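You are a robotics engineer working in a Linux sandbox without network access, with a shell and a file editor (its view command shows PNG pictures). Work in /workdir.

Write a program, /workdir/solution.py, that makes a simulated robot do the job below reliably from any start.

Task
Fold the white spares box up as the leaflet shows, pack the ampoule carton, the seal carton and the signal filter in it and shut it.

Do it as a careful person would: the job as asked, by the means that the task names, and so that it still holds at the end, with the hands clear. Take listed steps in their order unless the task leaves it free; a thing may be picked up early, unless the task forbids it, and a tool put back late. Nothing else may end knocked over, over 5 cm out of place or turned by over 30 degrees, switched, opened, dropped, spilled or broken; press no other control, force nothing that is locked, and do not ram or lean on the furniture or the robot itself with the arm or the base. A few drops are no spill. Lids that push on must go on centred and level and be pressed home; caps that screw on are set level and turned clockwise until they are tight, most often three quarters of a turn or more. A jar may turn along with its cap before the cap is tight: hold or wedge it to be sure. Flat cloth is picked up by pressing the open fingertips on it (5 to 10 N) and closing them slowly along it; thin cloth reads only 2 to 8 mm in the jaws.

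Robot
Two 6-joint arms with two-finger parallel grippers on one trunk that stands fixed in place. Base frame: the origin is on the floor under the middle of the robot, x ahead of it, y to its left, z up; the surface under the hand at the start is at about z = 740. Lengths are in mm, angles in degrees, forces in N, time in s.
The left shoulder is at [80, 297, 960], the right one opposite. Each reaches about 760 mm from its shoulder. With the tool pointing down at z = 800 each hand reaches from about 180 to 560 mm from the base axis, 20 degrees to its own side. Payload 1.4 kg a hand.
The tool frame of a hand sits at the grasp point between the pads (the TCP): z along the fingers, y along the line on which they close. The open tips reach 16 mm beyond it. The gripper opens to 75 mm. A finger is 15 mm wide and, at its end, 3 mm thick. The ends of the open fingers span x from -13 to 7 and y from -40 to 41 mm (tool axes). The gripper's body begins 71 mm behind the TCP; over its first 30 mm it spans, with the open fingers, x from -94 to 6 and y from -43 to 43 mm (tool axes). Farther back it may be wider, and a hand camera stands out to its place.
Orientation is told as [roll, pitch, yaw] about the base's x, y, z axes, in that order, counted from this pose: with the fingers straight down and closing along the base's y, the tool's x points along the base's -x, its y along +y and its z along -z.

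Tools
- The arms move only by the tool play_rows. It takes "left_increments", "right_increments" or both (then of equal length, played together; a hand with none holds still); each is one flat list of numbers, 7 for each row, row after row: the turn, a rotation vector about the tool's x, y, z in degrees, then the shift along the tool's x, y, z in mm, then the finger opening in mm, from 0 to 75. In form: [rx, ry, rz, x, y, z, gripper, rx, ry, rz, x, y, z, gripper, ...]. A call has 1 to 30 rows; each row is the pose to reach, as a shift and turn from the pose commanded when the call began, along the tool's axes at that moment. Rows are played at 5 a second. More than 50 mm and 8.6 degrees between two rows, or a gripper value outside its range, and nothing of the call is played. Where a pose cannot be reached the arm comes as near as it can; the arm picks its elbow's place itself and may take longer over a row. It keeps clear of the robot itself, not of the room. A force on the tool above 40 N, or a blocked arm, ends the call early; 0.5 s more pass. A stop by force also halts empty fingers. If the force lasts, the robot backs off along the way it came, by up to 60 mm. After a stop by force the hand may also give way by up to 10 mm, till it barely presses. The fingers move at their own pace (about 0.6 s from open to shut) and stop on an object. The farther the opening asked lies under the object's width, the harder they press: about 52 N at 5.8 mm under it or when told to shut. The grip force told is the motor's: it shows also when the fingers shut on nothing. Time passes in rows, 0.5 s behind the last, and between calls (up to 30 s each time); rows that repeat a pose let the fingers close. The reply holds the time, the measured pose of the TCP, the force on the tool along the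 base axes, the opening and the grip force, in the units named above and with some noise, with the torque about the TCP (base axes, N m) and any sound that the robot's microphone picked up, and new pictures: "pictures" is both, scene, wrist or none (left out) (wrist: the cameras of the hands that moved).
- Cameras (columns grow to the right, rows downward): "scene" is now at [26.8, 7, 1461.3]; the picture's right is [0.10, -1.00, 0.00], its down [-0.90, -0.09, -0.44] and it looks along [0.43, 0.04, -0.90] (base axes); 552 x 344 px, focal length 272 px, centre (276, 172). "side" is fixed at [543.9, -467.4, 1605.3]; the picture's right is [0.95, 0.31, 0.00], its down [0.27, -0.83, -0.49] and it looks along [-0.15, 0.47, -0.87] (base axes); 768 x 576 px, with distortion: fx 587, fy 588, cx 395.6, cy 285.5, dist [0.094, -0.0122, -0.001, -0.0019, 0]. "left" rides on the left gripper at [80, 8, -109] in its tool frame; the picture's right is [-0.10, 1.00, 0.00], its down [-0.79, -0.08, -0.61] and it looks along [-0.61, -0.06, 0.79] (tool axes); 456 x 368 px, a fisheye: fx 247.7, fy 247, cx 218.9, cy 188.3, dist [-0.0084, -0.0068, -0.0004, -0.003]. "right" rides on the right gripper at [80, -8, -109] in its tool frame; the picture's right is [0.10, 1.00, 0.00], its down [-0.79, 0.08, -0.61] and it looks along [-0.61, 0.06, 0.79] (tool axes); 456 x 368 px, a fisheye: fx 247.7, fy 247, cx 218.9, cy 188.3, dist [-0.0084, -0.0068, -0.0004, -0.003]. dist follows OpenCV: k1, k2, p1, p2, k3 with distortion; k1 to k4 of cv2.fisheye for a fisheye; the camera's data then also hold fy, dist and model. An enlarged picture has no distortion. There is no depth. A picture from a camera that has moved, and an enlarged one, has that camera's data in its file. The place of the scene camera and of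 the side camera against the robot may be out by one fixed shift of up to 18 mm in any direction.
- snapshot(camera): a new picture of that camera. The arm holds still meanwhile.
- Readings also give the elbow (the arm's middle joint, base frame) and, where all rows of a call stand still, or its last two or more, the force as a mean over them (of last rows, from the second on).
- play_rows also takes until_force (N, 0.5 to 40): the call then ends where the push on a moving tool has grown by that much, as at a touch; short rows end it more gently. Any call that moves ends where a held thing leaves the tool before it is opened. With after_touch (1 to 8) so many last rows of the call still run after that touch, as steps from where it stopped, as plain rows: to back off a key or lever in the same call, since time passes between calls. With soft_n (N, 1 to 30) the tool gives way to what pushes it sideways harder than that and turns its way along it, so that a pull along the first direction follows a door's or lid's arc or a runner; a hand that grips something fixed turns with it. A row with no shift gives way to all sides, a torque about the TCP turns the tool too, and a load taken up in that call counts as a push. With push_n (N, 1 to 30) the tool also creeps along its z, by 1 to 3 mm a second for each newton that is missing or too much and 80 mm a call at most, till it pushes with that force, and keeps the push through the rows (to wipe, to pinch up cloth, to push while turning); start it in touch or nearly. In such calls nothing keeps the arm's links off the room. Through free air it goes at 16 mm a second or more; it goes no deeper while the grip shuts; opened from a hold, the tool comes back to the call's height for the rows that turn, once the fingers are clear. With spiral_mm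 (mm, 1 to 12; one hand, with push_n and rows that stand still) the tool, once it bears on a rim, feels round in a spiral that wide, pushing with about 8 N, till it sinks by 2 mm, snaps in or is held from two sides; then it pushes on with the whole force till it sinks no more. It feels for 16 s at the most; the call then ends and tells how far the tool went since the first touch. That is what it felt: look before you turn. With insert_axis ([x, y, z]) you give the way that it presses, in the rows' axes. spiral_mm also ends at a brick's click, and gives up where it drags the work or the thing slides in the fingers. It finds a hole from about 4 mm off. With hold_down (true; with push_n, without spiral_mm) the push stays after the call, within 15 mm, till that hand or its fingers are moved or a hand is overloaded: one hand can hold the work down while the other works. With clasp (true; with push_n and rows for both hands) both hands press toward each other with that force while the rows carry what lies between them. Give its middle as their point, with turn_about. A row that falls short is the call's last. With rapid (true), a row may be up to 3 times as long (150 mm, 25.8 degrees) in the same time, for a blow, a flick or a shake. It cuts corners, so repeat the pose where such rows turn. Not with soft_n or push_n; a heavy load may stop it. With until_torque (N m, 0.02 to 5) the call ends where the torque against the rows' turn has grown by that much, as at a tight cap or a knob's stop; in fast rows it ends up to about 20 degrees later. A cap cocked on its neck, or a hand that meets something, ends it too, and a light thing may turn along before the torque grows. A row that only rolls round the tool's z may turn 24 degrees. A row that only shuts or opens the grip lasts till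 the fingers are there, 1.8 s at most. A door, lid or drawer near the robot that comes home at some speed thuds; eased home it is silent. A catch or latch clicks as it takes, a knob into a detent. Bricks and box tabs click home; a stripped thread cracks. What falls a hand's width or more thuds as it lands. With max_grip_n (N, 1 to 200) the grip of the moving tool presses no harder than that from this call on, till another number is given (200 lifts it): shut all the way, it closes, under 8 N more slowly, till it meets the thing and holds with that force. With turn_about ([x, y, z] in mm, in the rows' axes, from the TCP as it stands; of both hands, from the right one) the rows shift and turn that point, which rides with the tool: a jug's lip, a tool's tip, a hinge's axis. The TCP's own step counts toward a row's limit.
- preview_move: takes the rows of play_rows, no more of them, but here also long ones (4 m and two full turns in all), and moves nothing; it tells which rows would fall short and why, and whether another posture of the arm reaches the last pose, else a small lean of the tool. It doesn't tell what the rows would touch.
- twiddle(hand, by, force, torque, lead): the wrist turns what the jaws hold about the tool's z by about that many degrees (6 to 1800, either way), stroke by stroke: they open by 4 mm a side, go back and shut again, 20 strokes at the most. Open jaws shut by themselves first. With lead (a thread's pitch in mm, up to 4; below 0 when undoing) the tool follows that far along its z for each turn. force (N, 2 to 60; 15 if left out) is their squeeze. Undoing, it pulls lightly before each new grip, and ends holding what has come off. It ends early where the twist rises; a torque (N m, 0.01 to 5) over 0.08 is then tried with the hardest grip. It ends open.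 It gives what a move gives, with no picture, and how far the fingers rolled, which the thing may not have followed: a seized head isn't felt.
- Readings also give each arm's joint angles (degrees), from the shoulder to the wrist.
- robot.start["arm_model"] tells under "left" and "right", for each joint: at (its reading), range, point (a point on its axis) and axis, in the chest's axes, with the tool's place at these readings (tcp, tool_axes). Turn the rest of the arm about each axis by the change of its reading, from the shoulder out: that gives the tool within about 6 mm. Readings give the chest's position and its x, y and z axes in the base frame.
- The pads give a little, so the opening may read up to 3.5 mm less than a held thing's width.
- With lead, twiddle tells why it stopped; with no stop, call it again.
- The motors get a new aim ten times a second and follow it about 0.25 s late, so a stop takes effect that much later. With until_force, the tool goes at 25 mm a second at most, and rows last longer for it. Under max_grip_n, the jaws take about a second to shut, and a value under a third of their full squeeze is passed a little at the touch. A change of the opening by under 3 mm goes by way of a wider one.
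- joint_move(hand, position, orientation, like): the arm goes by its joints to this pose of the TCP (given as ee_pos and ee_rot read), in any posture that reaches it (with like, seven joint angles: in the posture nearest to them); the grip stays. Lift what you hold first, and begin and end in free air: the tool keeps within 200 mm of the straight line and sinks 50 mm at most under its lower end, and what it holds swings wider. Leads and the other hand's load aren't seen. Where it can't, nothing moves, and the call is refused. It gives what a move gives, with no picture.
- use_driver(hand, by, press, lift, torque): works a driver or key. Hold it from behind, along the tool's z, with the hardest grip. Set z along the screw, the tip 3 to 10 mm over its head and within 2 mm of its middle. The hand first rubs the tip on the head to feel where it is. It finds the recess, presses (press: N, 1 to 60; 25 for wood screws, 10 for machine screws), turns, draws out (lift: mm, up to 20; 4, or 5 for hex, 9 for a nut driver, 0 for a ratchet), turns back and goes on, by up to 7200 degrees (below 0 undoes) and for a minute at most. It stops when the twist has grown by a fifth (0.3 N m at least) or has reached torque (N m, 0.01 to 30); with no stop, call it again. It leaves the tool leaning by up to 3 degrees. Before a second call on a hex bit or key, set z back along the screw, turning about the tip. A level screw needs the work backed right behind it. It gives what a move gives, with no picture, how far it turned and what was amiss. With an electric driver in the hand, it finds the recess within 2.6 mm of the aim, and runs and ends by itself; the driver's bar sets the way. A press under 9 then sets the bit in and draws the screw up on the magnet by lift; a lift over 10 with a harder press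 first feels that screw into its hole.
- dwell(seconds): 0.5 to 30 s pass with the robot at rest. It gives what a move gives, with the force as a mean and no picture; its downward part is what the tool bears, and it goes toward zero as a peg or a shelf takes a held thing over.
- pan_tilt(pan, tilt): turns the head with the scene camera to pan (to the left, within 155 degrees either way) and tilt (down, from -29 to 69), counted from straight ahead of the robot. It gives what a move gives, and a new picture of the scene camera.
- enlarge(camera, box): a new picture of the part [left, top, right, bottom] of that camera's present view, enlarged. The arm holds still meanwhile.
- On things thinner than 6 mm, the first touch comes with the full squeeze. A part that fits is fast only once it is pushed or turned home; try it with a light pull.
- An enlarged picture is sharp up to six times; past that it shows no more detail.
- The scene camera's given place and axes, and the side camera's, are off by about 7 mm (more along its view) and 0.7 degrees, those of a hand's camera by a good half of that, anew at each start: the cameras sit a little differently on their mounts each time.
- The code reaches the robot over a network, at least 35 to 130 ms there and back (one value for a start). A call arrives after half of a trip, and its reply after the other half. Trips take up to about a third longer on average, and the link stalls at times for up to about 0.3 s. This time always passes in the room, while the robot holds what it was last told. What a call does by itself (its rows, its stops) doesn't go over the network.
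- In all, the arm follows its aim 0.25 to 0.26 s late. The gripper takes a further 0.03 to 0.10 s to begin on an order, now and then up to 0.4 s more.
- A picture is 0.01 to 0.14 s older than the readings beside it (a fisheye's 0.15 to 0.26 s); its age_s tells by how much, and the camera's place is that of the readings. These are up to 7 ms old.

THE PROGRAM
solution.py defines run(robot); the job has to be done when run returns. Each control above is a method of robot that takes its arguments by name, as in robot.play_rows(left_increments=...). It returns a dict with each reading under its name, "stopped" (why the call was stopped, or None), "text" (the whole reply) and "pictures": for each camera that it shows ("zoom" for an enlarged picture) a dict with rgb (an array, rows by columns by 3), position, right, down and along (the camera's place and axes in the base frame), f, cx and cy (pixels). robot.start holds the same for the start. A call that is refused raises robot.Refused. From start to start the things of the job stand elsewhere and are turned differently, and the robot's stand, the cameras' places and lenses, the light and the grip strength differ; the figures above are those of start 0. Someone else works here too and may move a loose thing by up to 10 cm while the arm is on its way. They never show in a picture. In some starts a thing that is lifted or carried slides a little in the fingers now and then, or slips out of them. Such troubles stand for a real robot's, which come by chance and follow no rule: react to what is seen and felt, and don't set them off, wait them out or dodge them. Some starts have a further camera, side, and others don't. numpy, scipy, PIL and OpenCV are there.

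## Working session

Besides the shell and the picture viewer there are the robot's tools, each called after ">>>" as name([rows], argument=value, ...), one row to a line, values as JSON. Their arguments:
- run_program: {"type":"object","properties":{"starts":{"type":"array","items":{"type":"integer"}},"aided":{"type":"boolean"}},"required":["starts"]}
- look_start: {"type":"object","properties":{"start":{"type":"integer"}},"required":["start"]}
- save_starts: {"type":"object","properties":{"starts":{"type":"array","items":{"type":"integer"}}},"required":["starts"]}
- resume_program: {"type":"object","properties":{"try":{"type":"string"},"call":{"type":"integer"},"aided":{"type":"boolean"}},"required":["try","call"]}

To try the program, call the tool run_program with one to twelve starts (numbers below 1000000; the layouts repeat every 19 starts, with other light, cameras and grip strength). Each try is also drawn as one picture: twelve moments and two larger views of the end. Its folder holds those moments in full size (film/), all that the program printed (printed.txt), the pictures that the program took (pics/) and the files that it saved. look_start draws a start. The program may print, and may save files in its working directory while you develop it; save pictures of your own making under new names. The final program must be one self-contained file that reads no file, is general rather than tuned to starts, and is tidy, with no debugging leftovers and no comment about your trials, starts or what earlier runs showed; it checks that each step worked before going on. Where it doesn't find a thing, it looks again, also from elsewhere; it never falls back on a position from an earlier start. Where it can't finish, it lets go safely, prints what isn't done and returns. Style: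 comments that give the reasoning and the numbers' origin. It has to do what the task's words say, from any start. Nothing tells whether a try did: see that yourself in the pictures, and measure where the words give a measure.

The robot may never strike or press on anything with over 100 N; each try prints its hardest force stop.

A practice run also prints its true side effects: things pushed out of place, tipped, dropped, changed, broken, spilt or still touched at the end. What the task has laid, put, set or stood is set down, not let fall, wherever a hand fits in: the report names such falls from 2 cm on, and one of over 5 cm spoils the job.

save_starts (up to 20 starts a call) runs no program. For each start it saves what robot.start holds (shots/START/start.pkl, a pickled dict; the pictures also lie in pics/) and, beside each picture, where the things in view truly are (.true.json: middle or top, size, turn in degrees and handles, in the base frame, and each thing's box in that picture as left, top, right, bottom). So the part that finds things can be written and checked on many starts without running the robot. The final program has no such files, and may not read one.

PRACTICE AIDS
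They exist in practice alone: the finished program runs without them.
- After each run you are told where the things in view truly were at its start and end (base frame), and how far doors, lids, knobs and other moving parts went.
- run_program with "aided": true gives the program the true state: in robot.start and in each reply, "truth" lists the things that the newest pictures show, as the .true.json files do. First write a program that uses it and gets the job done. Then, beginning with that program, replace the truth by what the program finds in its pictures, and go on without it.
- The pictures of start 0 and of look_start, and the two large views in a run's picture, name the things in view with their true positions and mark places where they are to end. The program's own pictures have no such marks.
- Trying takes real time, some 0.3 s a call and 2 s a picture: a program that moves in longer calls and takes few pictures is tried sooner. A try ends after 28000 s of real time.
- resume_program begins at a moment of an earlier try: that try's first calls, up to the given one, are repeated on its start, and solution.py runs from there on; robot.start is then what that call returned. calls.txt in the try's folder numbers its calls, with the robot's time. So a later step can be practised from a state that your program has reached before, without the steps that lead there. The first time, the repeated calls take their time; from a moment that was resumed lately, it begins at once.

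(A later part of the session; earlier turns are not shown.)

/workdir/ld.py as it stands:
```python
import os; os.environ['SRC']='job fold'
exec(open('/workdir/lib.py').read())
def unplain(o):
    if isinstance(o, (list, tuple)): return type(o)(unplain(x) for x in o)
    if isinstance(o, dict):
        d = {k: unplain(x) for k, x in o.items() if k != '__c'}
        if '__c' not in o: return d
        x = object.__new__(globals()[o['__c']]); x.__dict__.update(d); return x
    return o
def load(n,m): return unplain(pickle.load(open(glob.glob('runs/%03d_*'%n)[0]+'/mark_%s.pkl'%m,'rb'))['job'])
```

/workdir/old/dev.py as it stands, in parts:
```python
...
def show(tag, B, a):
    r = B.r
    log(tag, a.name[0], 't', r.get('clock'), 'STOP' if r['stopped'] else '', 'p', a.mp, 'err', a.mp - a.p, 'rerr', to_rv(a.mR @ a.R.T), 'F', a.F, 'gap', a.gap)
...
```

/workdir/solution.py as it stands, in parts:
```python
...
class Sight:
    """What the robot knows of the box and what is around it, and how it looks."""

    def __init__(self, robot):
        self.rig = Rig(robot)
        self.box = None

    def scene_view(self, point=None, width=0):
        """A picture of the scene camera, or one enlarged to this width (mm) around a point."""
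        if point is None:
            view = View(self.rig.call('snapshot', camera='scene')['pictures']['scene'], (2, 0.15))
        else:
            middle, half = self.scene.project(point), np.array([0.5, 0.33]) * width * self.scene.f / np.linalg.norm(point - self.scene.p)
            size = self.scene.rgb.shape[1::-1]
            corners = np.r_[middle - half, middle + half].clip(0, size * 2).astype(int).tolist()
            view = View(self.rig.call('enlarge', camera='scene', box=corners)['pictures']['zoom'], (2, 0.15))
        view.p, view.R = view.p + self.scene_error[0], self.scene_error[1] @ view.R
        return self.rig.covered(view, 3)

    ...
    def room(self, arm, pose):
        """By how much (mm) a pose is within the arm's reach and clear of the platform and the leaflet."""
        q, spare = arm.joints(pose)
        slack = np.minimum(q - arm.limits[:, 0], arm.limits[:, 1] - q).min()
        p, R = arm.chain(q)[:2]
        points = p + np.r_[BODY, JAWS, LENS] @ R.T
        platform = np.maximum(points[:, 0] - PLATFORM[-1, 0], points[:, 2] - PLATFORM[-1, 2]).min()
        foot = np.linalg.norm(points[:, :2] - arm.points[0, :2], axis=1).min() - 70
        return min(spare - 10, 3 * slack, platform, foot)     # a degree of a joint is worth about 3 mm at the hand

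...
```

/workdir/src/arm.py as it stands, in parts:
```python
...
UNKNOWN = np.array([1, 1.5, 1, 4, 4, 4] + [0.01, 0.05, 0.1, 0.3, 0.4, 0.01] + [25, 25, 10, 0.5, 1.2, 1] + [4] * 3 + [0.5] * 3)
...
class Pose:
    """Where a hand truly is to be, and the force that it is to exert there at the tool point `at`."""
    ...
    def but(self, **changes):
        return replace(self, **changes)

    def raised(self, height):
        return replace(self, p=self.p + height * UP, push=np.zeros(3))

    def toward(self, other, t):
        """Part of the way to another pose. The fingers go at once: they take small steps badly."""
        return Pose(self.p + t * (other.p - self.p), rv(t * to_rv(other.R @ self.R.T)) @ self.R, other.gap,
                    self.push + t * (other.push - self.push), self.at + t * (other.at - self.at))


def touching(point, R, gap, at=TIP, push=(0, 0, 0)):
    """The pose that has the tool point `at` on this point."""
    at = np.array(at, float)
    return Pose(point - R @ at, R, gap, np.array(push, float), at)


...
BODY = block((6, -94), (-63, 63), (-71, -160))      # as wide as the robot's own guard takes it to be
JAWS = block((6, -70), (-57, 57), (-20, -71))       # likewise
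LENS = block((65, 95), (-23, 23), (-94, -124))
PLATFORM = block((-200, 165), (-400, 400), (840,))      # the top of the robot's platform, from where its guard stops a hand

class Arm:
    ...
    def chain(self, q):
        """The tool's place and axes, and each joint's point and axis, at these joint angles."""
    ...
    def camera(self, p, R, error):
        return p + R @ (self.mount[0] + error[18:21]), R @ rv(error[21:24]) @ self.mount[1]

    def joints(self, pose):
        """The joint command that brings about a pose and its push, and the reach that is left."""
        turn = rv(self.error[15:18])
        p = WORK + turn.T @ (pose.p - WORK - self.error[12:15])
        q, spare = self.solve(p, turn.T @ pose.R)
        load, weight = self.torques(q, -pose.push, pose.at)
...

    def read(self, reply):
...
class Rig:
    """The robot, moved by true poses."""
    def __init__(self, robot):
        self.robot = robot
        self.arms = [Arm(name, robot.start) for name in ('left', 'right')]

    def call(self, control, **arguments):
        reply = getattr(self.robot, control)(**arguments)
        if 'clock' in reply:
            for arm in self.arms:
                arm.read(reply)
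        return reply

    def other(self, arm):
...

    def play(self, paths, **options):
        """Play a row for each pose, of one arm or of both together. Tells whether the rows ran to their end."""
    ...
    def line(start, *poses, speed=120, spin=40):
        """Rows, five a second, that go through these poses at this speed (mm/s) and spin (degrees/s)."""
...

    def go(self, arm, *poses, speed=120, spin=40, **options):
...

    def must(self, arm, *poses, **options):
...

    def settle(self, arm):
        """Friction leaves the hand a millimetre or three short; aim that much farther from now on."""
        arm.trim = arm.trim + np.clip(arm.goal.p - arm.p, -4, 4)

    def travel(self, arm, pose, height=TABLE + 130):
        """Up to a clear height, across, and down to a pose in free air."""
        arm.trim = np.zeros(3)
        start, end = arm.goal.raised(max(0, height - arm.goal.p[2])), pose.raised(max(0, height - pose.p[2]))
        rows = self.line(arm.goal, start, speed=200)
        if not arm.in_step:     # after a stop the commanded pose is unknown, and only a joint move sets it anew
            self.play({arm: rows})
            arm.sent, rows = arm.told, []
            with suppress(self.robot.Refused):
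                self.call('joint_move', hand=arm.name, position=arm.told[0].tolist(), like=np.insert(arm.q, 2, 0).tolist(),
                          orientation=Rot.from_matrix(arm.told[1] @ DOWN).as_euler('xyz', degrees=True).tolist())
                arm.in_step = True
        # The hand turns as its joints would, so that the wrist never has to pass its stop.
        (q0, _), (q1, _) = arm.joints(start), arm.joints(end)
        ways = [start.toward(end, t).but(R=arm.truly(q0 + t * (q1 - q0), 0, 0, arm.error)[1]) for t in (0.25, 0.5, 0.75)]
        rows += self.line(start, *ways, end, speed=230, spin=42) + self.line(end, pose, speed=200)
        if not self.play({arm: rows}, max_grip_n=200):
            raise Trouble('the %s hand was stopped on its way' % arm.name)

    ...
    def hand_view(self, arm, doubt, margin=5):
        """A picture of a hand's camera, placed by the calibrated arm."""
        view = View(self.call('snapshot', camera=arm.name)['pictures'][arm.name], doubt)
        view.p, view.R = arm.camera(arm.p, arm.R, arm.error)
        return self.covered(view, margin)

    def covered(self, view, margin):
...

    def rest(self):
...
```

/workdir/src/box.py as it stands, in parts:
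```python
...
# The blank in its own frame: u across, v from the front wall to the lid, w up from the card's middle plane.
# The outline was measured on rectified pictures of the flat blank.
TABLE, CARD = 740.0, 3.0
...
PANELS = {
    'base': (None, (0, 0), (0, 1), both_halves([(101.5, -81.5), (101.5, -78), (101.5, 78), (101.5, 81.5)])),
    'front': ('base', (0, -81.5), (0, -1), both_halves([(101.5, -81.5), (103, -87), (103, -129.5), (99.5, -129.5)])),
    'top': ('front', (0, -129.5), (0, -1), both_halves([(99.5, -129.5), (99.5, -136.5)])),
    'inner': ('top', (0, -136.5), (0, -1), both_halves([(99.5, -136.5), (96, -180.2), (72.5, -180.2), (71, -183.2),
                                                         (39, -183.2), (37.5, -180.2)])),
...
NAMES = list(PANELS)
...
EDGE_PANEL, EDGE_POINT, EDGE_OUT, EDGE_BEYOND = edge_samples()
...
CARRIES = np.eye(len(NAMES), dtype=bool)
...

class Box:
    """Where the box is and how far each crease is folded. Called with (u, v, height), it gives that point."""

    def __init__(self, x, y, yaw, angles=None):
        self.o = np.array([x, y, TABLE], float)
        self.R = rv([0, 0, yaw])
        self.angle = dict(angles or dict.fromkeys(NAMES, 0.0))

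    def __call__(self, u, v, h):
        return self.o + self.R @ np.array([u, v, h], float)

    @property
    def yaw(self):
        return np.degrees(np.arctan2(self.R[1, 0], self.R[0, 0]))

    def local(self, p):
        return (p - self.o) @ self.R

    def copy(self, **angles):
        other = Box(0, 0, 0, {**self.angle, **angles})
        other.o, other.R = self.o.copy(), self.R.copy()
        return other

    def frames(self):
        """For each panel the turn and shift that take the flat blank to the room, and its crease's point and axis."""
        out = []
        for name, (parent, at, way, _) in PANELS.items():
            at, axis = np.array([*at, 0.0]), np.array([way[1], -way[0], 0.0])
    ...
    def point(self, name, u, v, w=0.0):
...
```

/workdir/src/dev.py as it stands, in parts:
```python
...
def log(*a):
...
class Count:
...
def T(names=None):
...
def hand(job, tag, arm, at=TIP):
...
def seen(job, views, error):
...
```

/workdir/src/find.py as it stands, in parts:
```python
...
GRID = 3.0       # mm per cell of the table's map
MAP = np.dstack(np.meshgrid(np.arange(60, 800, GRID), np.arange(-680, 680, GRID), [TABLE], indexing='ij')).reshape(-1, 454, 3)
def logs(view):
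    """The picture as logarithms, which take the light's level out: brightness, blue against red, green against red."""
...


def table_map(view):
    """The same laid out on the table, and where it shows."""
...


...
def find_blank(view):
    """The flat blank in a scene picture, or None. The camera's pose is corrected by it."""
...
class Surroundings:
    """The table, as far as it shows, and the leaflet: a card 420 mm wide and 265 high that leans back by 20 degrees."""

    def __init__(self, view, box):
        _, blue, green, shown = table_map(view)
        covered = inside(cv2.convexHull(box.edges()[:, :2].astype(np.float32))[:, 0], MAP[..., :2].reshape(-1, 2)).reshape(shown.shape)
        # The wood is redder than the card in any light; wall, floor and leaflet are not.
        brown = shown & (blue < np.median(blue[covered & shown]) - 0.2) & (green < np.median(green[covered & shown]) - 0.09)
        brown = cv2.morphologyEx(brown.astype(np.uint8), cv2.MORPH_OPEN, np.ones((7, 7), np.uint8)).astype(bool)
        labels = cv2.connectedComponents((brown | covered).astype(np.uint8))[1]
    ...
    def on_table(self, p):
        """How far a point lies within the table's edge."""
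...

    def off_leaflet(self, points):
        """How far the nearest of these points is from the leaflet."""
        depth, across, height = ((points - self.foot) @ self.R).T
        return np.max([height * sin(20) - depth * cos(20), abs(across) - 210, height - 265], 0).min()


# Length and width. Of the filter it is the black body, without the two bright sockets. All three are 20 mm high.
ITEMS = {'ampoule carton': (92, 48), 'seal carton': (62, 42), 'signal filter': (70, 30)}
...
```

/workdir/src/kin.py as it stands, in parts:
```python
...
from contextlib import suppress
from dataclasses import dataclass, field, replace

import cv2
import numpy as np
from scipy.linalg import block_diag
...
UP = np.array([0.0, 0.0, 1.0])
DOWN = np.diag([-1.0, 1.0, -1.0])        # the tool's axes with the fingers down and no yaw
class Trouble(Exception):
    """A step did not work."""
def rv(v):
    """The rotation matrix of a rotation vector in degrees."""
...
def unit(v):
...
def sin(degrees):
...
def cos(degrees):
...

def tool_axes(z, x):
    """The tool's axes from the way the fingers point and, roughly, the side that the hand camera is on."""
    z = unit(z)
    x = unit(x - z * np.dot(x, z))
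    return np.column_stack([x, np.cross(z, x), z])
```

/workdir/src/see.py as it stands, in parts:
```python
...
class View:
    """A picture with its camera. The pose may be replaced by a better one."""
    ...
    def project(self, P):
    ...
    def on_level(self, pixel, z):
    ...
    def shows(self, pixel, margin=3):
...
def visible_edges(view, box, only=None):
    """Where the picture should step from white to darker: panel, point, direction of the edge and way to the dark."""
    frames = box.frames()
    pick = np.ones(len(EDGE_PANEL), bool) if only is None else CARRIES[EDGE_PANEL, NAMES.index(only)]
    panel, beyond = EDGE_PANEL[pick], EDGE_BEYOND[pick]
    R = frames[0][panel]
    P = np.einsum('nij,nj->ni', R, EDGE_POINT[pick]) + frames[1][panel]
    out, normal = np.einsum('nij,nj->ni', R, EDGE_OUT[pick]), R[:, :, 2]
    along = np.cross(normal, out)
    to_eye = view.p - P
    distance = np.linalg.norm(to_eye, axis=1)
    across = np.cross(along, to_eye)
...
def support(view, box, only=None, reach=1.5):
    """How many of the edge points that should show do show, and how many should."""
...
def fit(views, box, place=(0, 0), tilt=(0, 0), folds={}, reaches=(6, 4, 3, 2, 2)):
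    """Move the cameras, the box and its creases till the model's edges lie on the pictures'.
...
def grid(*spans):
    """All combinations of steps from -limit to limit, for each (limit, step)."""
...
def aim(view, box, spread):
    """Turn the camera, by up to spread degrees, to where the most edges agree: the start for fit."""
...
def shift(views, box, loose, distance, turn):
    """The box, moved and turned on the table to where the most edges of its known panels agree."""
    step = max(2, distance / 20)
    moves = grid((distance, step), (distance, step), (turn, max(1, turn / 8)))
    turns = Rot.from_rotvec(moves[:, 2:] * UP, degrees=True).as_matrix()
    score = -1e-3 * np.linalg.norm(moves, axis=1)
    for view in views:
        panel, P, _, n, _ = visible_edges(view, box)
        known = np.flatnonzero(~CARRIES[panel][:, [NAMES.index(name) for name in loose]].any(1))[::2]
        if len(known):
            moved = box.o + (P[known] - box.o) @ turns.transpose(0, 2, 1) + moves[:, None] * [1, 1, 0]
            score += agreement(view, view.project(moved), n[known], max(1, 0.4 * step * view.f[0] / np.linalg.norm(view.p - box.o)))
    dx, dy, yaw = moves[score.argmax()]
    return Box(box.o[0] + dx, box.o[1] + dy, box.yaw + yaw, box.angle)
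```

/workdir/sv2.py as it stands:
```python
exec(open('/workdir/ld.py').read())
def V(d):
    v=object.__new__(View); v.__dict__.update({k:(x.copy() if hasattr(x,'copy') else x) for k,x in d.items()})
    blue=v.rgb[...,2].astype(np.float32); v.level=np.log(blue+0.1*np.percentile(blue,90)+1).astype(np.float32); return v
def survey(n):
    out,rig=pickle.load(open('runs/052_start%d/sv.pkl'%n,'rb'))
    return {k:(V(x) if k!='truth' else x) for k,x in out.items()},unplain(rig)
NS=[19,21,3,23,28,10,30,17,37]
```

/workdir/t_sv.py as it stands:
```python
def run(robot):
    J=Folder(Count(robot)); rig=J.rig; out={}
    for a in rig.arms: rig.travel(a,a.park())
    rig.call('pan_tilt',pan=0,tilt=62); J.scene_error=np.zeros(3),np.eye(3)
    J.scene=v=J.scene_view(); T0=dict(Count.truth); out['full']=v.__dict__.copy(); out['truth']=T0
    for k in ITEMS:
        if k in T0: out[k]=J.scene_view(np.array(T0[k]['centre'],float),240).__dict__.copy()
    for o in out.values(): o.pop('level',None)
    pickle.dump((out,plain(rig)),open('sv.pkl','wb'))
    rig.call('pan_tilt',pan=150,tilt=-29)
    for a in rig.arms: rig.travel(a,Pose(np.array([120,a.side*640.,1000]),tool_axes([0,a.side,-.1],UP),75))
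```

```bash
cd /workdir; mkdir -p old/src_052; cp src/* exp.py t_b.py old/src_052/; python3 - <<'E'
s=open('src/find.py').read()
s=s.replace("a card 420 mm wide and 265 high that leans back by 20 degrees.","an A3 card that leans back by 26 degrees.")
s=s.replace("height * sin(20) - depth * cos(20), abs","height * sin(26) - depth * cos(26), abs")
s=s[:s.index("# Length and width. Of the filter")]+'''# Length and width, in the order of packing. All three are 20 mm high.
ITEMS = {'ampoule carton': (92, 48), 'seal carton': (62, 42), 'signal filter': (94, 30)}
ITEM_HEIGHT = 20.0


@dataclass
class Item:
    name: str
    p: np.ndarray       # its middle
    yaw: float          # of its length

    def outline(self, more=0.0):
        """Points round its top, with room for the fingers at its long sides if more is given."""
        length, width = ITEMS[self.name]
        around = [(x, y) for x in (-1, -0.5, 0, 0.5, 1) for y in (-1, 0, 1)]
        points = [(x * length / 2, y * (width / 2 + more * (abs(x) < 0.6)), ITEM_HEIGHT / 2) for x, y in around]
        return self.p + np.array(points) @ rv(UP * self.yaw).T


def item_colour(name, bright, blue, green):
    """How much of an item's colour there is; 0 is about half way from the table to it.

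    Blue against red is about 0 for white and black, -0.45 for the table, 0.85 for the blue carton and -1.3 for the orange.
    """
    if name == 'ampoule carton':
        return blue - 0.3
    if name == 'seal carton':
        return np.minimum(-0.8 - blue, 2 * (-0.38 - green))
    return np.minimum(np.percentile(bright, 65) - 0.7 - bright, 0.5 - abs(blue))


def item_guesses(view, name, around):
    """Where the table has most of an item's colour. Its coloured rim is only a pixel wide here, too little for a fit."""
    *colours, shown = table_map(view)
    score = cv2.GaussianBlur(((item_colour(name, *colours) + 0.1).clip(0) * shown).astype(np.float32), (0, 0), 15 / GRID)
    peaks = np.argwhere((score == cv2.dilate(score, np.ones((31, 31), np.uint8))) & (score > 0.01))
    places = [MAP[i, j] for i, j in sorted(peaks, key=lambda ij: -score[ij[0], ij[1]])]
    return [p for p in places if around.on_table(p) > -10 and around.off_leaflet(p[None]) > 0][:3]


def item_shape(view, name, contour, z):
    """The item whose outline is most like this patch of the picture, and by how much (mm) they differ."""
    ways, yaws, rounding = np.arange(0, 180, 5), np.arange(0, 180.0)[:, None], 21
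    normals = np.column_stack([cos(ways), sin(ways)])
    length, width = (70, 30) if name == 'signal filter' else ITEMS[name]
    outline = view.on_level(contour, z)
    corner, sight = outline[:, :2].min(0) - 5, outline.mean(0) - view.p
    if not 30 < np.ptp(outline, axis=0).max() < 150:
        return np.inf, None
    # Rounding the patch off takes away the filter's two sockets, which are dark in some lights and bright in others.
    patch = cv2.fillPoly(np.zeros((160, 160), np.uint8), [np.round(outline[:, :2] - corner).astype(np.int32)], 1)
    patch = cv2.morphologyEx(patch, cv2.MORPH_OPEN, cv2.getStructuringElement(cv2.MORPH_ELLIPSE, (rounding, rounding)))
    if not patch.any():
        return np.inf, None
    # Seen askew, a block looks like its footprint smeared along the line of sight. Compare the widths in all directions.
    reach = (np.argwhere(patch)[:, ::-1] + corner) @ normals.T
    widths = np.ptp(reach, axis=0) - abs(normals @ sight[:2] * ITEM_HEIGHT / sight[2])
    misses = widths - rounding - (length - rounding) * abs(cos(ways - yaws)) - (width - rounding) * abs(sin(ways - yaws))
    best = misses.std(1).argmin()
    middle = np.linalg.lstsq(normals, (reach.max(0) + reach.min(0)) / 2, rcond=None)[0]
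    return np.hypot(misses[best].std(), misses[best].mean() / 2), Item(name, np.r_[middle, z], yaws[best, 0])


def find_item(view, name, around):
    """The patch on the table that has an item's colour and outline, or None. Several shades are tried: lights differ."""
    colour = item_colour(name, *cv2.GaussianBlur(logs(view), (0, 0), 0.8).transpose(2, 0, 1))
    found = []
    for least in (-0.12, 0, 0.12, 0.25):
        mask = cv2.morphologyEx((colour > least).astype(np.uint8), cv2.MORPH_CLOSE, np.ones((3, 3), np.uint8))
        contours = cv2.findContours(mask, cv2.RETR_LIST, cv2.CHAIN_APPROX_NONE)[0]
        found += [item_shape(view, name, c[:, 0], TABLE + ITEM_HEIGHT / 2) for c in contours if len(c) > 40 and view.shows(c[:, 0]).mean() > 0.5]
    found = [(miss, item) for miss, item in found if miss < 5 and around.on_table(item.p) > -60 and around.off_leaflet(item.p[None]) > 0]
    if DEBUG: print('      ', name, [(round(m, 1), *i.p[:2].round()) for m, i in found])  # DEV
    return min(found, key=lambda pair: pair[0])[1] if found else None
DEBUG = False  # DEV
'''
open('src/find.py','w').write(s)
E
cat > t.py <<'E'
exec(open('sv2.py').read())
for n in NS:
    DEBUG=False
    o,rig=survey(n); v=o['full']; T=o['truth']; p,R=v.p,v.R; v.doubt=(12,.7); box=find_blank(v)
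    dp,dR=v.p-p,v.R@R.T; tb=T['white spares box']
    S=Surroundings(v,box); print(n)
    for k in ITEMS:
        g=item_guesses(v,k,S); tc=np.array(T[k]['centre'],float)
        z=o[k]; z.p,z.R=z.p+dp,dR@z.R; DEBUG=len(sys.argv)>1
        t0=time.time(); i=find_item(z,k,S); j=find_item(v,k,S)
        print('   ',k,[int(np.linalg.norm((q-tc)[:2])) for q in g],*[i and ((i.p-tc-np.r_[box.o[:2]-tb['centre'][:2],0])[:2].round(),round((i.yaw-T[k]['yaw']+90)%180-90)) for i in (i,j)],'%.2f'%(time.time()-t0))
E
python3 t.py
```

```text
19
    ampoule carton [39] (array([-2.,  2.]), 3) None 0.03
    seal carton [17] (array([-5.,  3.]), -5) None 0.01
    signal filter [10, 636] (array([ 5., -1.]), 1) (array([ 4., -0.]), 2) 0.02
21
    ampoule carton [29] (array([1., 2.]), 2) (array([1., 2.]), 4) 0.03
    seal carton [17] (array([0., 1.]), 0) None 0.01
    signal filter [29, 780] None None 0.01
3
    ampoule carton [36] (array([-1.,  2.]), 2) None 0.03
    seal carton [17] (array([-1.,  2.]), 0) None 0.02
    signal filter [8, 767, 386] (array([ 7., -1.]), -5) (array([ 6., -0.]), -6) 0.03
23
    ampoule carton [31] (array([1., 1.]), -2) None 0.03
    seal carton [26] (array([0., 2.]), -1) None 0.02
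    signal filter [23, 430, 370] (array([-1., -1.]), 4) (array([-1., -2.]), 4) 0.04
28
    ampoule carton [38] (array([0., 2.]), 2) None 0.03
    seal carton [33] (array([-0.,  3.]), 3) None 0.02
    signal filter [21, 670] (array([-0., -3.]), 0) (array([-2., -3.]), -1) 0.03
10
    ampoule carton [34] (array([-4.,  3.]), 0) None 0.02
    seal carton [8] (array([-4., -1.]), 0) None 0.02
    signal filter [21, 671] (array([ 6., -0.]), 3) (array([ 5., -2.]), 4) 0.02
30
    ampoule carton [34] (array([-5.,  4.]), -3) None 0.02
    seal carton [31] (array([-3.,  1.]), 3) None 0.01
    signal filter [5, 731, 453] (array([ 4., -2.]), 3) (array([ 4., -4.]), -3) 0.02
17
    ampoule carton [26] (array([1., 2.]), 2) None 0.03
    seal carton [39] (array([-1.,  4.]), -2) None 0.02
    signal filter [5, 292, 676] (array([-2., -0.]), 3) (array([-6., -1.]), 6) 0.03
37
    ampoule carton [31] (array([2., 2.]), -2) None 0.03
    seal carton [26] (array([-1.,  4.]), 0) None 0.01
    signal filter [20, 578] (array([0., 1.]), -4) (array([-2., -1.]), -2) 0.02
```

```bash
cd /workdir; python3 - <<'E'
def sub(f,a,b,n=1):
    s=open(f).read(); assert s.count(a)>=1,(f,a); open(f,'w').write(s.replace(a,b))
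sub('src/arm.py','''        self.robot = robot
        self.arms =''','''        self.robot, self.clicks = robot, 0
        self.arms =''')
sub('src/arm.py','''        reply = getattr(self.robot, control)(**arguments)
''','''        try:
            reply = getattr(self.robot, control)(**arguments)
        except self.robot.Refused as refusal:
            raise Trouble('%s was refused: %s' % (control, refusal))
        self.clicks += sum(line.count('click') for line in reply['text'].splitlines() if line.startswith('heard'))
''')
sub('src/arm.py','suppress(self.robot.Refused)','suppress(Trouble)')
sub('src/arm.py','''    def settle(self, arm):''','''    def together(self, goals, speed, spin=15):
        """Both hands, each to its pose, so that they arrive at the same time."""
        count = max(len(self.line(arm.goal, pose, speed=speed, spin=spin)) for arm, pose in goals.items())
        if not self.play({arm: [arm.goal.toward(pose, (k + 1) / count) for k in range(count)] for arm, pose in goals.items()}):
            raise Trouble('the hands were stopped on their way')

    def settle(self, arm):''')
sub('src/arm.py','def travel(self, arm, pose, height=TABLE + 130):','def travel(self, arm, pose, height):')
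sub('src/arm.py','if not self.play({arm: rows}, max_grip_n=200):','if not self.play({arm: rows}):')
sub('src/box.py','''    def local(self, p):''','''    @property
    def flip(self):
        """1 where u points away from the robot and the lid is on its left, -1 the other way round."""
        return 1 if self.R[0, 0] > 0 else -1

    def moved(self, dx, dy, turn):
        return Box(self.o[0] + dx, self.o[1] + dy, self.yaw + turn, self.angle)

    def local(self, p):''')
sub('src/box.py','''

class Box:''','''

def moving_with(names):
    """Which panels move when one of these creases is folded."""
    return CARRIES[:, [NAMES.index(name) for name in names]].any(1)


class Box:''')
sub('src/see.py','CARRIES[EDGE_PANEL, NAMES.index(only)]','only[EDGE_PANEL]')
sub('src/see.py','''        known = np.flatnonzero(~CARRIES[panel][:, [NAMES.index(name) for name in loose]].any(1))[::2]
''','''        known = np.flatnonzero(~moving_with(loose)[panel])
        known = known[::max(2, len(known) * len(moves) // 2000000)]       # that many take a second
''')
sub('src/see.py','''    dx, dy, yaw = moves[score.argmax()]
    return Box(box.o[0] + dx, box.o[1] + dy, box.yaw + yaw, box.angle)''','''    return box.moved(*moves[score.argmax()])''')
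sub('src/kin.py','''def tool_axes(z, x):''','''def apart(a, b):
    """How far two sets of points lie apart, seen from above; below 0 where their hulls overlap."""
    ways = np.arange(0, 360, 5)
    normals = np.array([cos(ways), sin(ways)])
    return ((b[:, :2] @ normals).min(0) - (a[:, :2] @ normals).max(0)).max()


def tool_axes(z, x):''')
E
cat > src/job.py <<'E'


# ---------------------------------------------------------------- seeing where things are
# Wrist roll (toward the other arm), lean to the side, lean ahead, height: wide turns make each joint's zero show.
SURVEY_POSES = [(0, 0, 0, 170), (-35, -22, 12, 110), (-70, 15, -15, 90), (-105, -20, 0, 130), (-135, 18, 15, 80),
                (-90, 25, 18, 60), (-60, -28, -12, 60), (-20, 26, -10, 110), (20, -25, 0, 70), (55, 20, 14, 90),
                (70, -15, -15, 120), (10, 0, 18, 50)]


class Sight:
    """What the robot knows of the box and what is around it, and how it looks."""

    def __init__(self, robot):
        self.rig = Rig(robot)
        self.box = self.around = self.scene = None
        self.scene_error = np.zeros(3), np.eye(3)
        self.items = {}

    # -- room for the hands
    def room(self, arm, pose):
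        """By how much (mm) a pose is within the arm's reach and clear of the platform and the leaflet."""
        q, spare = arm.joints(pose)
        slack = np.minimum(q - arm.limits[:, 0], arm.limits[:, 1] - q).min()
        p, R = arm.chain(q)[:2]
        points = p + HAND @ R.T
        platform = np.maximum(points[:, 0] - PLATFORM[-1, 0], points[:, 2] - PLATFORM[-1, 2]).min()
        foot = np.linalg.norm(points[:, :2] - arm.points[0, :2], axis=1).min() - 70
        tips = np.array([[0, side * (pose.gap / 2 + 3), 16] for side in (-1, 1)])
        leaflet = self.around.off_leaflet(pose.p + np.r_[HAND, tips] @ pose.R.T)
        table = self.around.on_table(pose.p + pose.R @ pose.at) if pose.push[2] < 0 else np.inf
        return min(spare - 10, 3 * slack, platform, foot, leaflet, table)     # a degree of a joint is worth about 3 mm

    def top_between(self, a, b, but=None):
        """The height that a fingertip must keep between two places. Beyond 65 mm aside only the hand's body can strike."""
        if self.box is None:
            return TABLE + 50
        points = np.vstack([self.box.edges()] + [item.outline() for name, item in self.items.items() if name != but])
        way, offset = (b - a)[:2], (points - a)[:, :2]
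        aside = np.linalg.norm(offset - np.clip(offset @ way / (way @ way + 1), 0, 1)[:, None] * way, axis=1)
        return max(TABLE, (points[:, 2] - np.interp(aside, [65, 75, 130, 140], [0, 55, 55, 300])).max())

    def fly(self, arm, pose):
        """An empty hand, over everything, to a pose in free air."""
        self.rig.travel(arm, pose, max(self.top_between(arm.goal.p, pose.p) + 50, TABLE + 100))

    def park(self, *arms):
        for arm in arms or self.rig.arms:
            if not arm.in_step or np.linalg.norm(arm.goal.p - arm.park().p) > 1:
                self.fly(arm, arm.park())

    def watch(self, arm, point):
        """Stand a hand aside, with its camera looking at a point where the other hand is to work."""
        R = tool_axes([0.25, -arm.side, -0.6], UP)
        poses = [Pose(np.array([x, point[1] + arm.side * aside, TABLE + 170]), R, 75) for aside in (340, 300) for x in (300, 340)]
        pose = next((pose for pose in poses if self.room(arm, pose) > 5), arm.park())
        if np.linalg.norm(pose.p - arm.goal.p) > 30:
            self.fly(arm, pose)

    # -- the first look round
    def scene_view(self, point=None, width=0):
        """A picture of the scene camera, or one enlarged to this width (mm) around a point."""
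        if point is None:
            view = View(self.rig.call('snapshot', camera='scene')['pictures']['scene'], (2, 0.15))
        else:
            middle, half = self.scene.project(point), np.array([0.5, 0.33]) * width * self.scene.f / np.linalg.norm(point - self.scene.p)
            size = self.scene.rgb.shape[1::-1]
            corners = np.r_[middle - half, middle + half].clip(0, size * 2).astype(int).tolist()
            view = View(self.rig.call('enlarge', camera='scene', box=corners)['pictures']['zoom'], (2, 0.15))
        view.p, view.R = view.p + self.scene_error[0], self.scene_error[1] @ view.R
        return self.rig.covered(view, 3)

    def survey(self):
        """Find the blank, the table and the leaflet. The blank, whose size is known, sets the scene camera right."""
        self.park()
        for pan, tilt in ((0, 62), (0, 55), (12, 60), (-12, 60)):
            self.rig.call('pan_tilt', pan=pan, tilt=tilt)
            self.scene = view = self.scene_view()
            p, R, view.doubt = view.p, view.R, (12, 0.7)
            box = find_blank(view)
            if box is not None:
                with suppress(Trouble):
                    self.around, self.box = Surroundings(view, box), box
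                    self.scene_error = view.p - p, view.R @ R.T
                    log('survey', box.o, box.yaw, 'leaflet', self.around.foot, 'edge', self.around.table[:, 0, 0].min(), T())  # DEV
                    return
        raise Trouble('the blank and the leaflet were not found')

    def sighting(self, arm, roll, aside, ahead, height, spread):
        """Where the hand's camera truly is in one pose, by a picture of the flat blank. None if that cannot be told."""
        outline = self.box.edges()[EDGE_BEYOND < 0][::3]
        R = rv([arm.side * aside, ahead, 0]) @ rv([0, 0, arm.side * roll]) @ DOWN
        choices = [Pose(np.array([x, arm.side * y, TABLE + height]), R, 0) for x in (270, 310, 350, 390) for y in range(-120, 301, 60)]

        def in_view(pose):
            p, axes = arm.camera(pose.p, pose.R, arm.error)
            d = (outline - p) @ axes
            return np.sum((abs(d[:, 0]) < 0.9 * d[:, 2]) & (abs(d[:, 1] + 0.15 * d[:, 2]) < 0.6 * d[:, 2]))

        pose = next((pose for pose in sorted(choices, key=in_view, reverse=True) if self.room(arm, pose) > 15), None)
        if pose is None:
            return None
        self.rig.travel(arm, pose, TABLE + 60)
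        self.rig.rest()
        view = self.rig.hand_view(arm, (25, 4), margin=10)
        with suppress(ValueError):      # no edge in view
            aim(view, self.box, spread)
            information, _ = fit([view], self.box, reaches=(20, 14, 10, 6, 4, 3, 2, 2))
            shown, due = support(view, self.box, reach=0.5)
            if due > 80 and shown > 0.85 * due:
                return arm.q, arm.weight, view.p, view.R, information

    def calibrate(self, arm):
        """Learn an arm's errors. That holds only if the blank lay still meanwhile."""
        for _ in range(3):
            sightings, arm.error = [], np.zeros(len(UNKNOWN))
            for pose in SURVEY_POSES:
                sighting = self.sighting(arm, *pose, spread=6 if len(sightings) > 3 else 13)
                if sighting is not None:
                    sightings.append(sighting)
                    misses = arm.calibrate(sightings)
            log('cal', arm.name, len(sightings), misses, 't%.0f' % Count.clock, T())  # DEV
            self.park(arm)
            before = self.box
            self.search({})
            if np.linalg.norm(self.box.edges() - before.edges(), axis=1).max() < 6 and len(sightings) >= 7:
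                return
        raise Trouble('the %s arm could not be calibrated' % arm.name)

    # -- keeping track of the box
    def match(self, views, loose):
        """Fit the box to these views. `loose` tells the range of creases whose angle is not known, parents first."""
        box = shift(views, self.box, loose, 14, 4)
        for k, (name, (low, high)) in enumerate(loose.items()):
            own, angles = moving_with([name]) & ~moving_with(list(loose)[k + 1:]), np.arange(low, high + 1, 2.0)
            scores = [sum(np.dot(support(view, box.copy(**{name: angle}), own, 2.5), [1, -0.5]) for view in views) for angle in angles]
            box.angle[name] = angles[np.argmax(scores)]
        folds = {name: 2 for name in NAMES[1:] if abs(box.angle[name]) > 3} | dict.fromkeys(loose, 6)
        _, error = fit(views, box, place=(4, 1.5), tilt=(0.8, 0.2), folds=folds, reaches=(7, 5, 3, 2, 2))
        seen(box, views, error)  # DEV
        shown, due = np.sum([support(view, box, ~moving_with(loose), 1) for view in views], 0)
        if shown < 0.5 * due or due < 50:
            raise Trouble('the box is not where it was thought to be')
        self.box = box

    def look(self, arm, loose={}):
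        """Bring the box's place and creases up to date, for the sake of one hand."""
        rig = self.rig
        rig.rest()
        # What error this arm has left is put on the box, so that it cancels when the hand reaches for it.
        self.match([rig.hand_view(arm, (0.3, 0.1)), rig.hand_view(rig.other(arm), (3, 0.5)), self.scene_view(self.box(0, 50, 30), 620)], loose)

    def search(self, loose):
        """Find the box anew, with the arms out of the way. Someone may have moved it by 10 cm."""
        view = self.scene_view()
        for _ in range(3):
            self.box = shift([view], self.box, loose, 120, 24)
            with suppress(Trouble):
                close = self.scene_view(self.box(0, 50, 30), 700)
                close.doubt = (0, 0)
                return self.match([close], loose)
        raise Trouble('the box was not found')

    # -- finding the items
    def spot(self, arm, name):
        """An item as a hand's camera sees it, or None."""
        self.rig.rest()
        return self.note(find_item(self.rig.hand_view(arm, (0, 0)), name, self.around))

    def note(self, item):
        if item is not None:
            self.items[item.name] = item
            noted(item)  # DEV
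        return item

    def locate(self, name):
        """Find an item: where it was, where the scene picture has its colour, then with each hand from several places."""
        self.park()
        known = [self.items.pop(name).p] if name in self.items else []
        for p in known + item_guesses(self.scene_view(), name, self.around):
            if self.note(find_item(self.scene_view(p, 260), name, self.around)):
                return self.items[name]
        for places in ([(250, 520)], [(270, 430), (340, 360), (340, 180), (300, 20)]):
            for arm in self.rig.arms:
                for x, y in places:
                    self.fly(arm, Pose(np.array([x, arm.side * y, TABLE + 190]), DOWN, 75))
                    if self.spot(arm, name):
                        return self.items[name]
                self.park(arm)
        raise Trouble('the %s was not found' % name)
E
cat > src/move.py <<'E'


# ---------------------------------------------------------------- moving the box and the items about
HOME = (365.0, -70.0)       # of the base, with the lid to the left: here both hands reach both ends of the blank
SIDES = ['side-', 'side+']


class Mover(Sight):
    def withdraw(self, arm, back=8):
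        """After a stop: open, draw back along the fingers, stand the hand upright and lift it."""
        arm.trim = np.zeros(3)
        drawn = Pose(arm.p - back * arm.R[:, 2], arm.R, min(75, arm.gap + 40))
        upright = Pose(drawn.p + 20 * UP, tool_axes(-UP, arm.R[:, 0]), drawn.gap)
        self.rig.go(arm, Pose(arm.p, arm.R, drawn.gap), drawn, upright, max_grip_n=200)
        self.rig.travel(arm, arm.goal.raised(50), 0)

    def stand_clear(self):
        """From wherever the hands are: let go and park them. One may be in the other's way, so each has two tries."""
        for arm in self.rig.arms * 2:
            if arm.p[2] < TABLE + 140 or not arm.in_step:
                with suppress(Trouble):
                    self.withdraw(arm, np.interp(-arm.R[2, 2], [cos(45), cos(20)], [130, 8]))
        self.park()

    def attempt(self, action, done, loose={}, tries=4):
        """Repeat an action till it has worked. After trouble the hands stand clear and the box is found anew."""
        reason = 'it did not come out right'
        for _ in range(tries):
            if done():
                return
            try:
                action()
            except Trouble as trouble:
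                reason = str(trouble)
                log('TROUBLE', reason, T())  # DEV
                self.stand_clear()
                self.search(loose)
        if not done():
            raise Trouble(reason)

    def press(self, arm, pose):
        """Set the fingertips down and then take up the pose's push."""
        self.fly(arm, pose.raised(15))
        self.rig.must(arm, pose.raised(0), pose, speed=60)

    def release(self, arm):
        self.rig.must(arm, arm.goal.raised(3), arm.goal.raised(90))

    def slide(self, arm, start, end):
        """Press on a thing and draw it along: the pads grip it better (0.55) than the table does (0.35)."""
        self.press(arm, start)
        drag = 0.35 * abs(start.push[2]) * unit(end.p - start.p)
        self.rig.must(arm, start.but(push=start.push + drag), end.but(push=end.push + drag), end, speed=60)
        self.release(arm)

    def roomiest(self, poses, options, least=-np.inf, enough=30):
        """Of the options, the first whose poses have enough room, or else the one with most, and that room."""
        choice = None
        for option in options:
            room = enough
            for arm, pose in poses(*option):
                room = min(room, self.room(arm, pose))
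                if room <= least:
                    break
            else:
                least, choice = room, option
        return choice, least

    # -- the box
    def fits(self, box):
        """By how much (mm) the box would be on the table and clear of the leaflet and the loose items."""
        edges = box.edges()[::2]
        corners = [self.around.on_table(box(u, v, 0)) + 10 for u in (-100, 100) for v in (-130, 200)]
        return min(self.around.off_leaflet(edges), *corners, *[apart(edges, item.outline()) for item in self.items.values() if not self.packed(item)])

    def arrange(self, poses, options=((),), at_home=False):
        """Bring the box to where the hands have room for poses(box, *option), and return that option."""
        for _ in range(4):
            option, room = self.roomiest(partial(poses, self.box), options)
            fine = room > 0 and self.fits(self.box) > -5
            if fine and not at_home:
                return option
            # Only a box with a side to hold it by can be turned.
            turnable, flip = any(self.box.angle[side] > 70 for side in SIDES), self.box.flip
            origin = Box(HOME[0], flip * HOME[1], 90 - 90 * flip, self.box.angle) if turnable else self.box
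            moves = grid((90, 10), (90, 15), (15 * turnable, 7.5))
            costs = 0.08 * np.linalg.norm(moves * [1, 1, 4], axis=1)        # in mm of room; a degree is worth 4 mm
            score, target = -np.inf, None
            for cost, move in sorted(zip(costs, map(tuple, moves))):
                if score + cost >= 15:
                    break
                box = origin.moved(*move)
                room = min(15, self.fits(box))
                if room > score + cost:
                    room = min(room, self.roomiest(partial(poses, box), options, score + cost, 15)[1])
                    if room > score + cost + 1e-6:
                        score, target = room - cost, box
            log('arrange', option and [getattr(o, 'name', o) for o in option], 'fine', fine, 'fits %.0f' % self.fits(self.box), 'target', target.o[:2], target.yaw, 'score %.0f' % score)  # DEV
            off = np.linalg.norm(target.edges() - self.box.edges(), axis=1).max()
            if off < (30 if fine else 8):
                return option
            self.move_box(target)
        raise Trouble('the box could not be brought within reach')

    def move_box(self, target):
        """Draw the box to another place: by a side if one stands, else by pressing on the base."""
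        def by_side(box, side, v, turned):
            return Pose(box(101.5 * np.sign(PANELS[side][1][0]), v, 38), tool_axes(-UP, turned * box.R[:, 1]), 45)

        def by_base(box, u):
            return touching(box(u, 40, CARD), DOWN, 75, push=-12 * UP)

        rig, ends = self.rig, (self.box, target)
        sides = [side for side in SIDES if self.box.angle[side] > 70]
        way, room = self.roomiest(lambda arm, *how: [(arm, by_side(box, *how).raised(up)) for box in ends for up in (0, 50)],
                                  list(product(rig.arms, sides, (20, -20), (-1, 1))))
        if room < -3:
            way, room = self.roomiest(lambda arm, u: [(arm, by_base(box, u)) for box in ends], list(product(rig.arms, (0, -40, 40))))
        arm, *how = way
        log('move_box', arm.name, how, 'room %.0f' % room)  # DEV
        self.watch(rig.other(arm), max(ends, key=lambda box: -arm.side * box.o[1])(0, 20, 0))
        if len(how) == 1:
            self.slide(arm, *[by_base(box, *how).but(p=by_base(self.box, *how).p + box.o - self.box.o) for box in ends])
            target = self.box.moved(*(target.o - self.box.o)[:2], 0)
        else:
            self.fly(arm, by_side(self.box, *how).raised(50))
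            self.look(arm)
            start, end = by_side(self.box, *how), by_side(target, *how)
            rig.must(arm, start, start.but(gap=0))
            rig.must(arm, end.but(gap=0).raised(2), end.but(gap=0), speed=80, spin=20)
            rig.must(arm, end, end, end.raised(70))
        self.box = target
        self.look(arm)

    # -- the items
    def packed(self, item):
        """Whether an item lies flat between the box's walls (with 5 mm for the camera's error)."""
        u, v, _ = self.box.local(item.outline()).T
        return self.box.angle['front'] > 70 and abs(u).max() < 104 and -79 < v.min() and v.max() < 83

    def others(self, name):
        return [item.outline() for item in self.items.values() if item.name != name]

    @staticmethod
    def grip_of(item, turned, gap=75):
        """The hand over an item's middle, closing on its long sides, the tips 4 mm above what it lies on."""
        return Pose(item.p + 10 * UP, tool_axes(-UP, turned * np.array([cos(item.yaw), sin(item.yaw), 0])), gap)

    def draw_near(self, item):
        """An item that is too far off for upright fingers is drawn nearer by a leaning fingertip on its top."""
        def on_top(arm, tilt, p):
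            out = unit((item.p - arm.points[0]) * [1, 1, 0])
            return touching(p + ITEM_HEIGHT / 2 * UP, tool_axes(sin(tilt) * out - cos(tilt) * UP, -out), 0, push=-7 * UP)

        (arm, tilt), room = self.roomiest(lambda arm, tilt: [(arm, on_top(arm, tilt, item.p).raised(up)) for up in (0, 40)],
                                          [(arm, tilt) for tilt in range(10, 50, 5) for arm in self.rig.arms], enough=10)
        log('draw_near', item.name, arm.name, tilt, 'room %.0f' % room)  # DEV
        self.park(self.rig.other(arm))
        self.fly(arm, on_top(arm, tilt, item.p).but(gap=75).raised(40))
        item = self.spot(arm, item.name) or item

        def merit(p):
            there = replace(item, p=p)
            swept = np.r_[item.outline(), there.outline()]
            clear = [apart(swept, thing) for thing in self.others(item.name) + [self.box.edges()]]
            reach = self.roomiest(lambda turned: [(arm, self.grip_of(there, turned).raised(60))], [(1,), (-1,)])[1]
            return (min(*clear, self.around.off_leaflet(there.outline()), 15) + min(reach, self.around.on_table(p) - 50, self.room(arm, on_top(arm, tilt, p)), 30)
                    - 0.03 * np.linalg.norm(p - item.p))

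        goal = max((item.p + [dx - 100, dy, 0] for dx, dy in grid((100, 20), (160, 20)) if dx < 90), key=merit)
        self.slide(arm, on_top(arm, tilt, item.p), on_top(arm, tilt, goal))
        self.items[item.name] = replace(item, p=goal)

    def transfer(self, name, places):
        """Take an item up and set it down at the first of these places that the hand has room for."""
        rig, item, width = self.rig, self.items[name], ITEMS[name][1]

        def at(thing):
            return lambda arm, turned: [(arm, self.grip_of(thing, turned).raised(up)) for up in (0, 60)]

        for _ in range(3):      # till the hand is over it: it may have been moved
            grips = [way for way in product(rig.arms, (1, -1)) if self.roomiest(at(item), [way])[1] > 0]
            options = [(*way, place, turned) for place in places for way in grips for turned in (1, -1)]
            way, room = self.roomiest(lambda arm, first, place, second: at(item)(arm, first) + at(place)(arm, second), options, enough=6)
            if room < 0:
                return self.draw_near(item)
            arm, first, place, second = way
            self.park(rig.other(arm))
            self.fly(arm, self.grip_of(item, first).raised(60))
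            before, item = item, self.spot(arm, name)
            if item is None:
                raise Trouble('the %s is not where it was' % name)
            item.yaw = before.yaw + (item.yaw - before.yaw + 90) % 180 - 90
            if np.linalg.norm(item.p - before.p) < 20 and abs(item.yaw - before.yaw) < 20:
                break
        grip = self.grip_of(item, first, min(75, width + 22))
        rig.must(arm, grip.raised(25), grip.raised(12), speed=80)
        rig.settle(arm)
        rig.must(arm, grip, grip, speed=50)
        rig.must(arm, grip.but(gap=0), grip.but(gap=0), max_grip_n=30)
        hand(self, 'grip ' + name, arm)  # DEV
        if not ITEM_HEIGHT - 5 < arm.gap < width + 5:
            raise Trouble('the %s was missed' % name)
        # It is carried no higher than it must be, lest it slip. The soft arm is told 2 mm too low, so that it touches down.
        held, down = arm.gap, self.grip_of(place, second, 0).raised(-2)
        rig.travel(arm, down.raised(12), self.top_between(grip.p, down.p, but=name) + 35)
        rig.settle(arm)
        rig.must(arm, down, down, speed=40)
        hand(self, 'down ' + name, arm)  # DEV
        self.items[name] = place
        opened = down.but(gap=held + 10)
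        rig.must(arm, opened, opened, opened.raised(60), opened.raised(65).but(gap=75), opened.raised(65).but(gap=75), max_grip_n=200)
        if self.spot(arm, name) is None:
            raise Trouble('the %s is not where it was put' % name)

    def bring(self, name, places, done):
        """Move an item till done(item) holds. After trouble, a slip above all, it is looked for anew."""
        for _ in range(8):
            if done(self.items[name]):
                return
            try:
                self.transfer(name, places())
            except Trouble as trouble:
                log('TROUBLE', trouble, T())  # DEV
                self.stand_clear()
                self.search({})
                self.locate(name)
        if not done(self.items[name]):
            raise Trouble('the %s could not be moved' % name)

    def clear_table(self):
        """Lay the items aside that the blank or a hand would sweep over: from 255 mm before the base to 370 behind it."""
        def aside(item):
            v = self.box.flip * item.outline()[:, 1] - HOME[1]
            return v.max() < -255 or v.min() > 370

        def places(name):
            item = self.items[name]
            spots = [Item(name, np.array([x, np.sign(item.p[1] - self.box.o[1]) * y, item.p[2]]), yaw)
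                     for x in range(280, 481, 25) for y in range(375, 526, 30) for yaw in (0, 90)]
            spots = [spot for spot in spots if aside(replace(spot, p=spot.p * [1, 0.96, 1])) and self.around.on_table(spot.p) > 60
                     and min(apart(spot.outline(20), thing) for thing in self.others(name) + [self.box.edges()]) > 20]
            return sorted(spots, key=lambda spot: np.linalg.norm(spot.p - item.p) + np.linalg.norm(spot.p[:2] - [350, spot.p[1]]))

        for name in ITEMS:
            self.locate(name)
        for name in sorted(ITEMS, key=lambda name: self.items[name].p[0]):      # a far one is drawn through the near ones' places
            self.bring(name, partial(places, name), aside)
E
python3 - <<'E'
def sub(f,a,b,n=1):
    s=open(f).read(); assert s.count(a)>=1,(f,a); open(f,'w').write(s.replace(a,b))
sub('/workdir/src/kin.py','field, replace\n','field, replace\nfrom functools import partial\nfrom itertools import product\n')
sub('/workdir/src/arm.py','PLATFORM = block','HAND = np.r_[BODY, JAWS, LENS]\nPLATFORM = block')
E
```

```text
(no output)
```

```bash
cd /workdir; cat > t2.py <<'E'
exec(open('sv2.py').read())
o,rig=survey(21); v=o['full']; v.doubt=(12,.7); box=find_blank(v)
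J=object.__new__(Job); J.rig=rig; J.box=box; J.around=Surroundings(v,box); J.items={}
def det(arm,pose):
    q, spare = arm.joints(pose); sl=np.minimum(q - arm.limits[:, 0], arm.limits[:, 1] - q); p, R = arm.chain(q)[:2]; points = p + HAND @ R.T
    d=dict(reach=spare-10,plat=np.maximum(points[:, 0] - 165, points[:, 2] - 840).min(),foot=np.linalg.norm(points[:, :2] - arm.points[0, :2], axis=1).min() - 70,leaf=J.around.off_leaflet(pose.p+HAND@pose.R.T),**{'J%d'%(i+1):3*s for i,s in enumerate(sl)})
    k=min(d,key=d.get); return '%s %.0f'%(k,d[k])
for op in J.crease_options('side+'):
    if abs(op[2])!=35: print(op[1].name,op[2:],[det(*x) for x in J.crease_poses(box,*op)])
E
python3 t2.py
```

```text
right (0, 1) ['plat 5', 'leaf 33', 'plat 58', 'leaf 41', 'reach 48', 'reach 36']
right (0, -1) ['J6 -125', 'J6 -67', 'J6 -89', 'J6 -112', 'J6 -33', 'J6 -70']
right (-55, 1) ['plat 19', 'reach -8', 'reach 51', 'reach 6', 'reach -0', 'reach -11']
right (-55, -1) ['J6 -132', 'J6 -80', 'J6 -100', 'J6 -125', 'J6 -46', 'J6 -83']
right (55, 1) ['plat 6', 'leaf 49', 'plat 43', 'leaf 57', 'leaf 72', 'leaf 72']
right (55, -1) ['J6 -115', 'J6 -50', 'J6 -74', 'J6 -96', 'J6 -18', 'J6 -54']
left (0, 1) ['plat -8', 'J6 21', 'J6 21', 'leaf 41', 'J6 -19', 'J6 19']
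left (0, -1) ['plat -4', 'reach 23', 'plat 25', 'reach 45', 'reach 38', 'reach 23']
left (-55, 1) ['plat 2', 'leaf 17', 'plat 41', 'leaf 25', 'J6 3', 'J6 39']
left (-55, -1) ['plat 2', 'leaf 36', 'plat 36', 'leaf 56', 'leaf 46', 'reach 49']
left (55, 1) ['plat -18', 'J6 3', 'J6 1', 'J6 37', 'J6 -38', 'J6 0']
left (55, -1) ['plat -16', 'reach -7', 'plat 13', 'reach 13', 'reach 8', 'reach -7']
```

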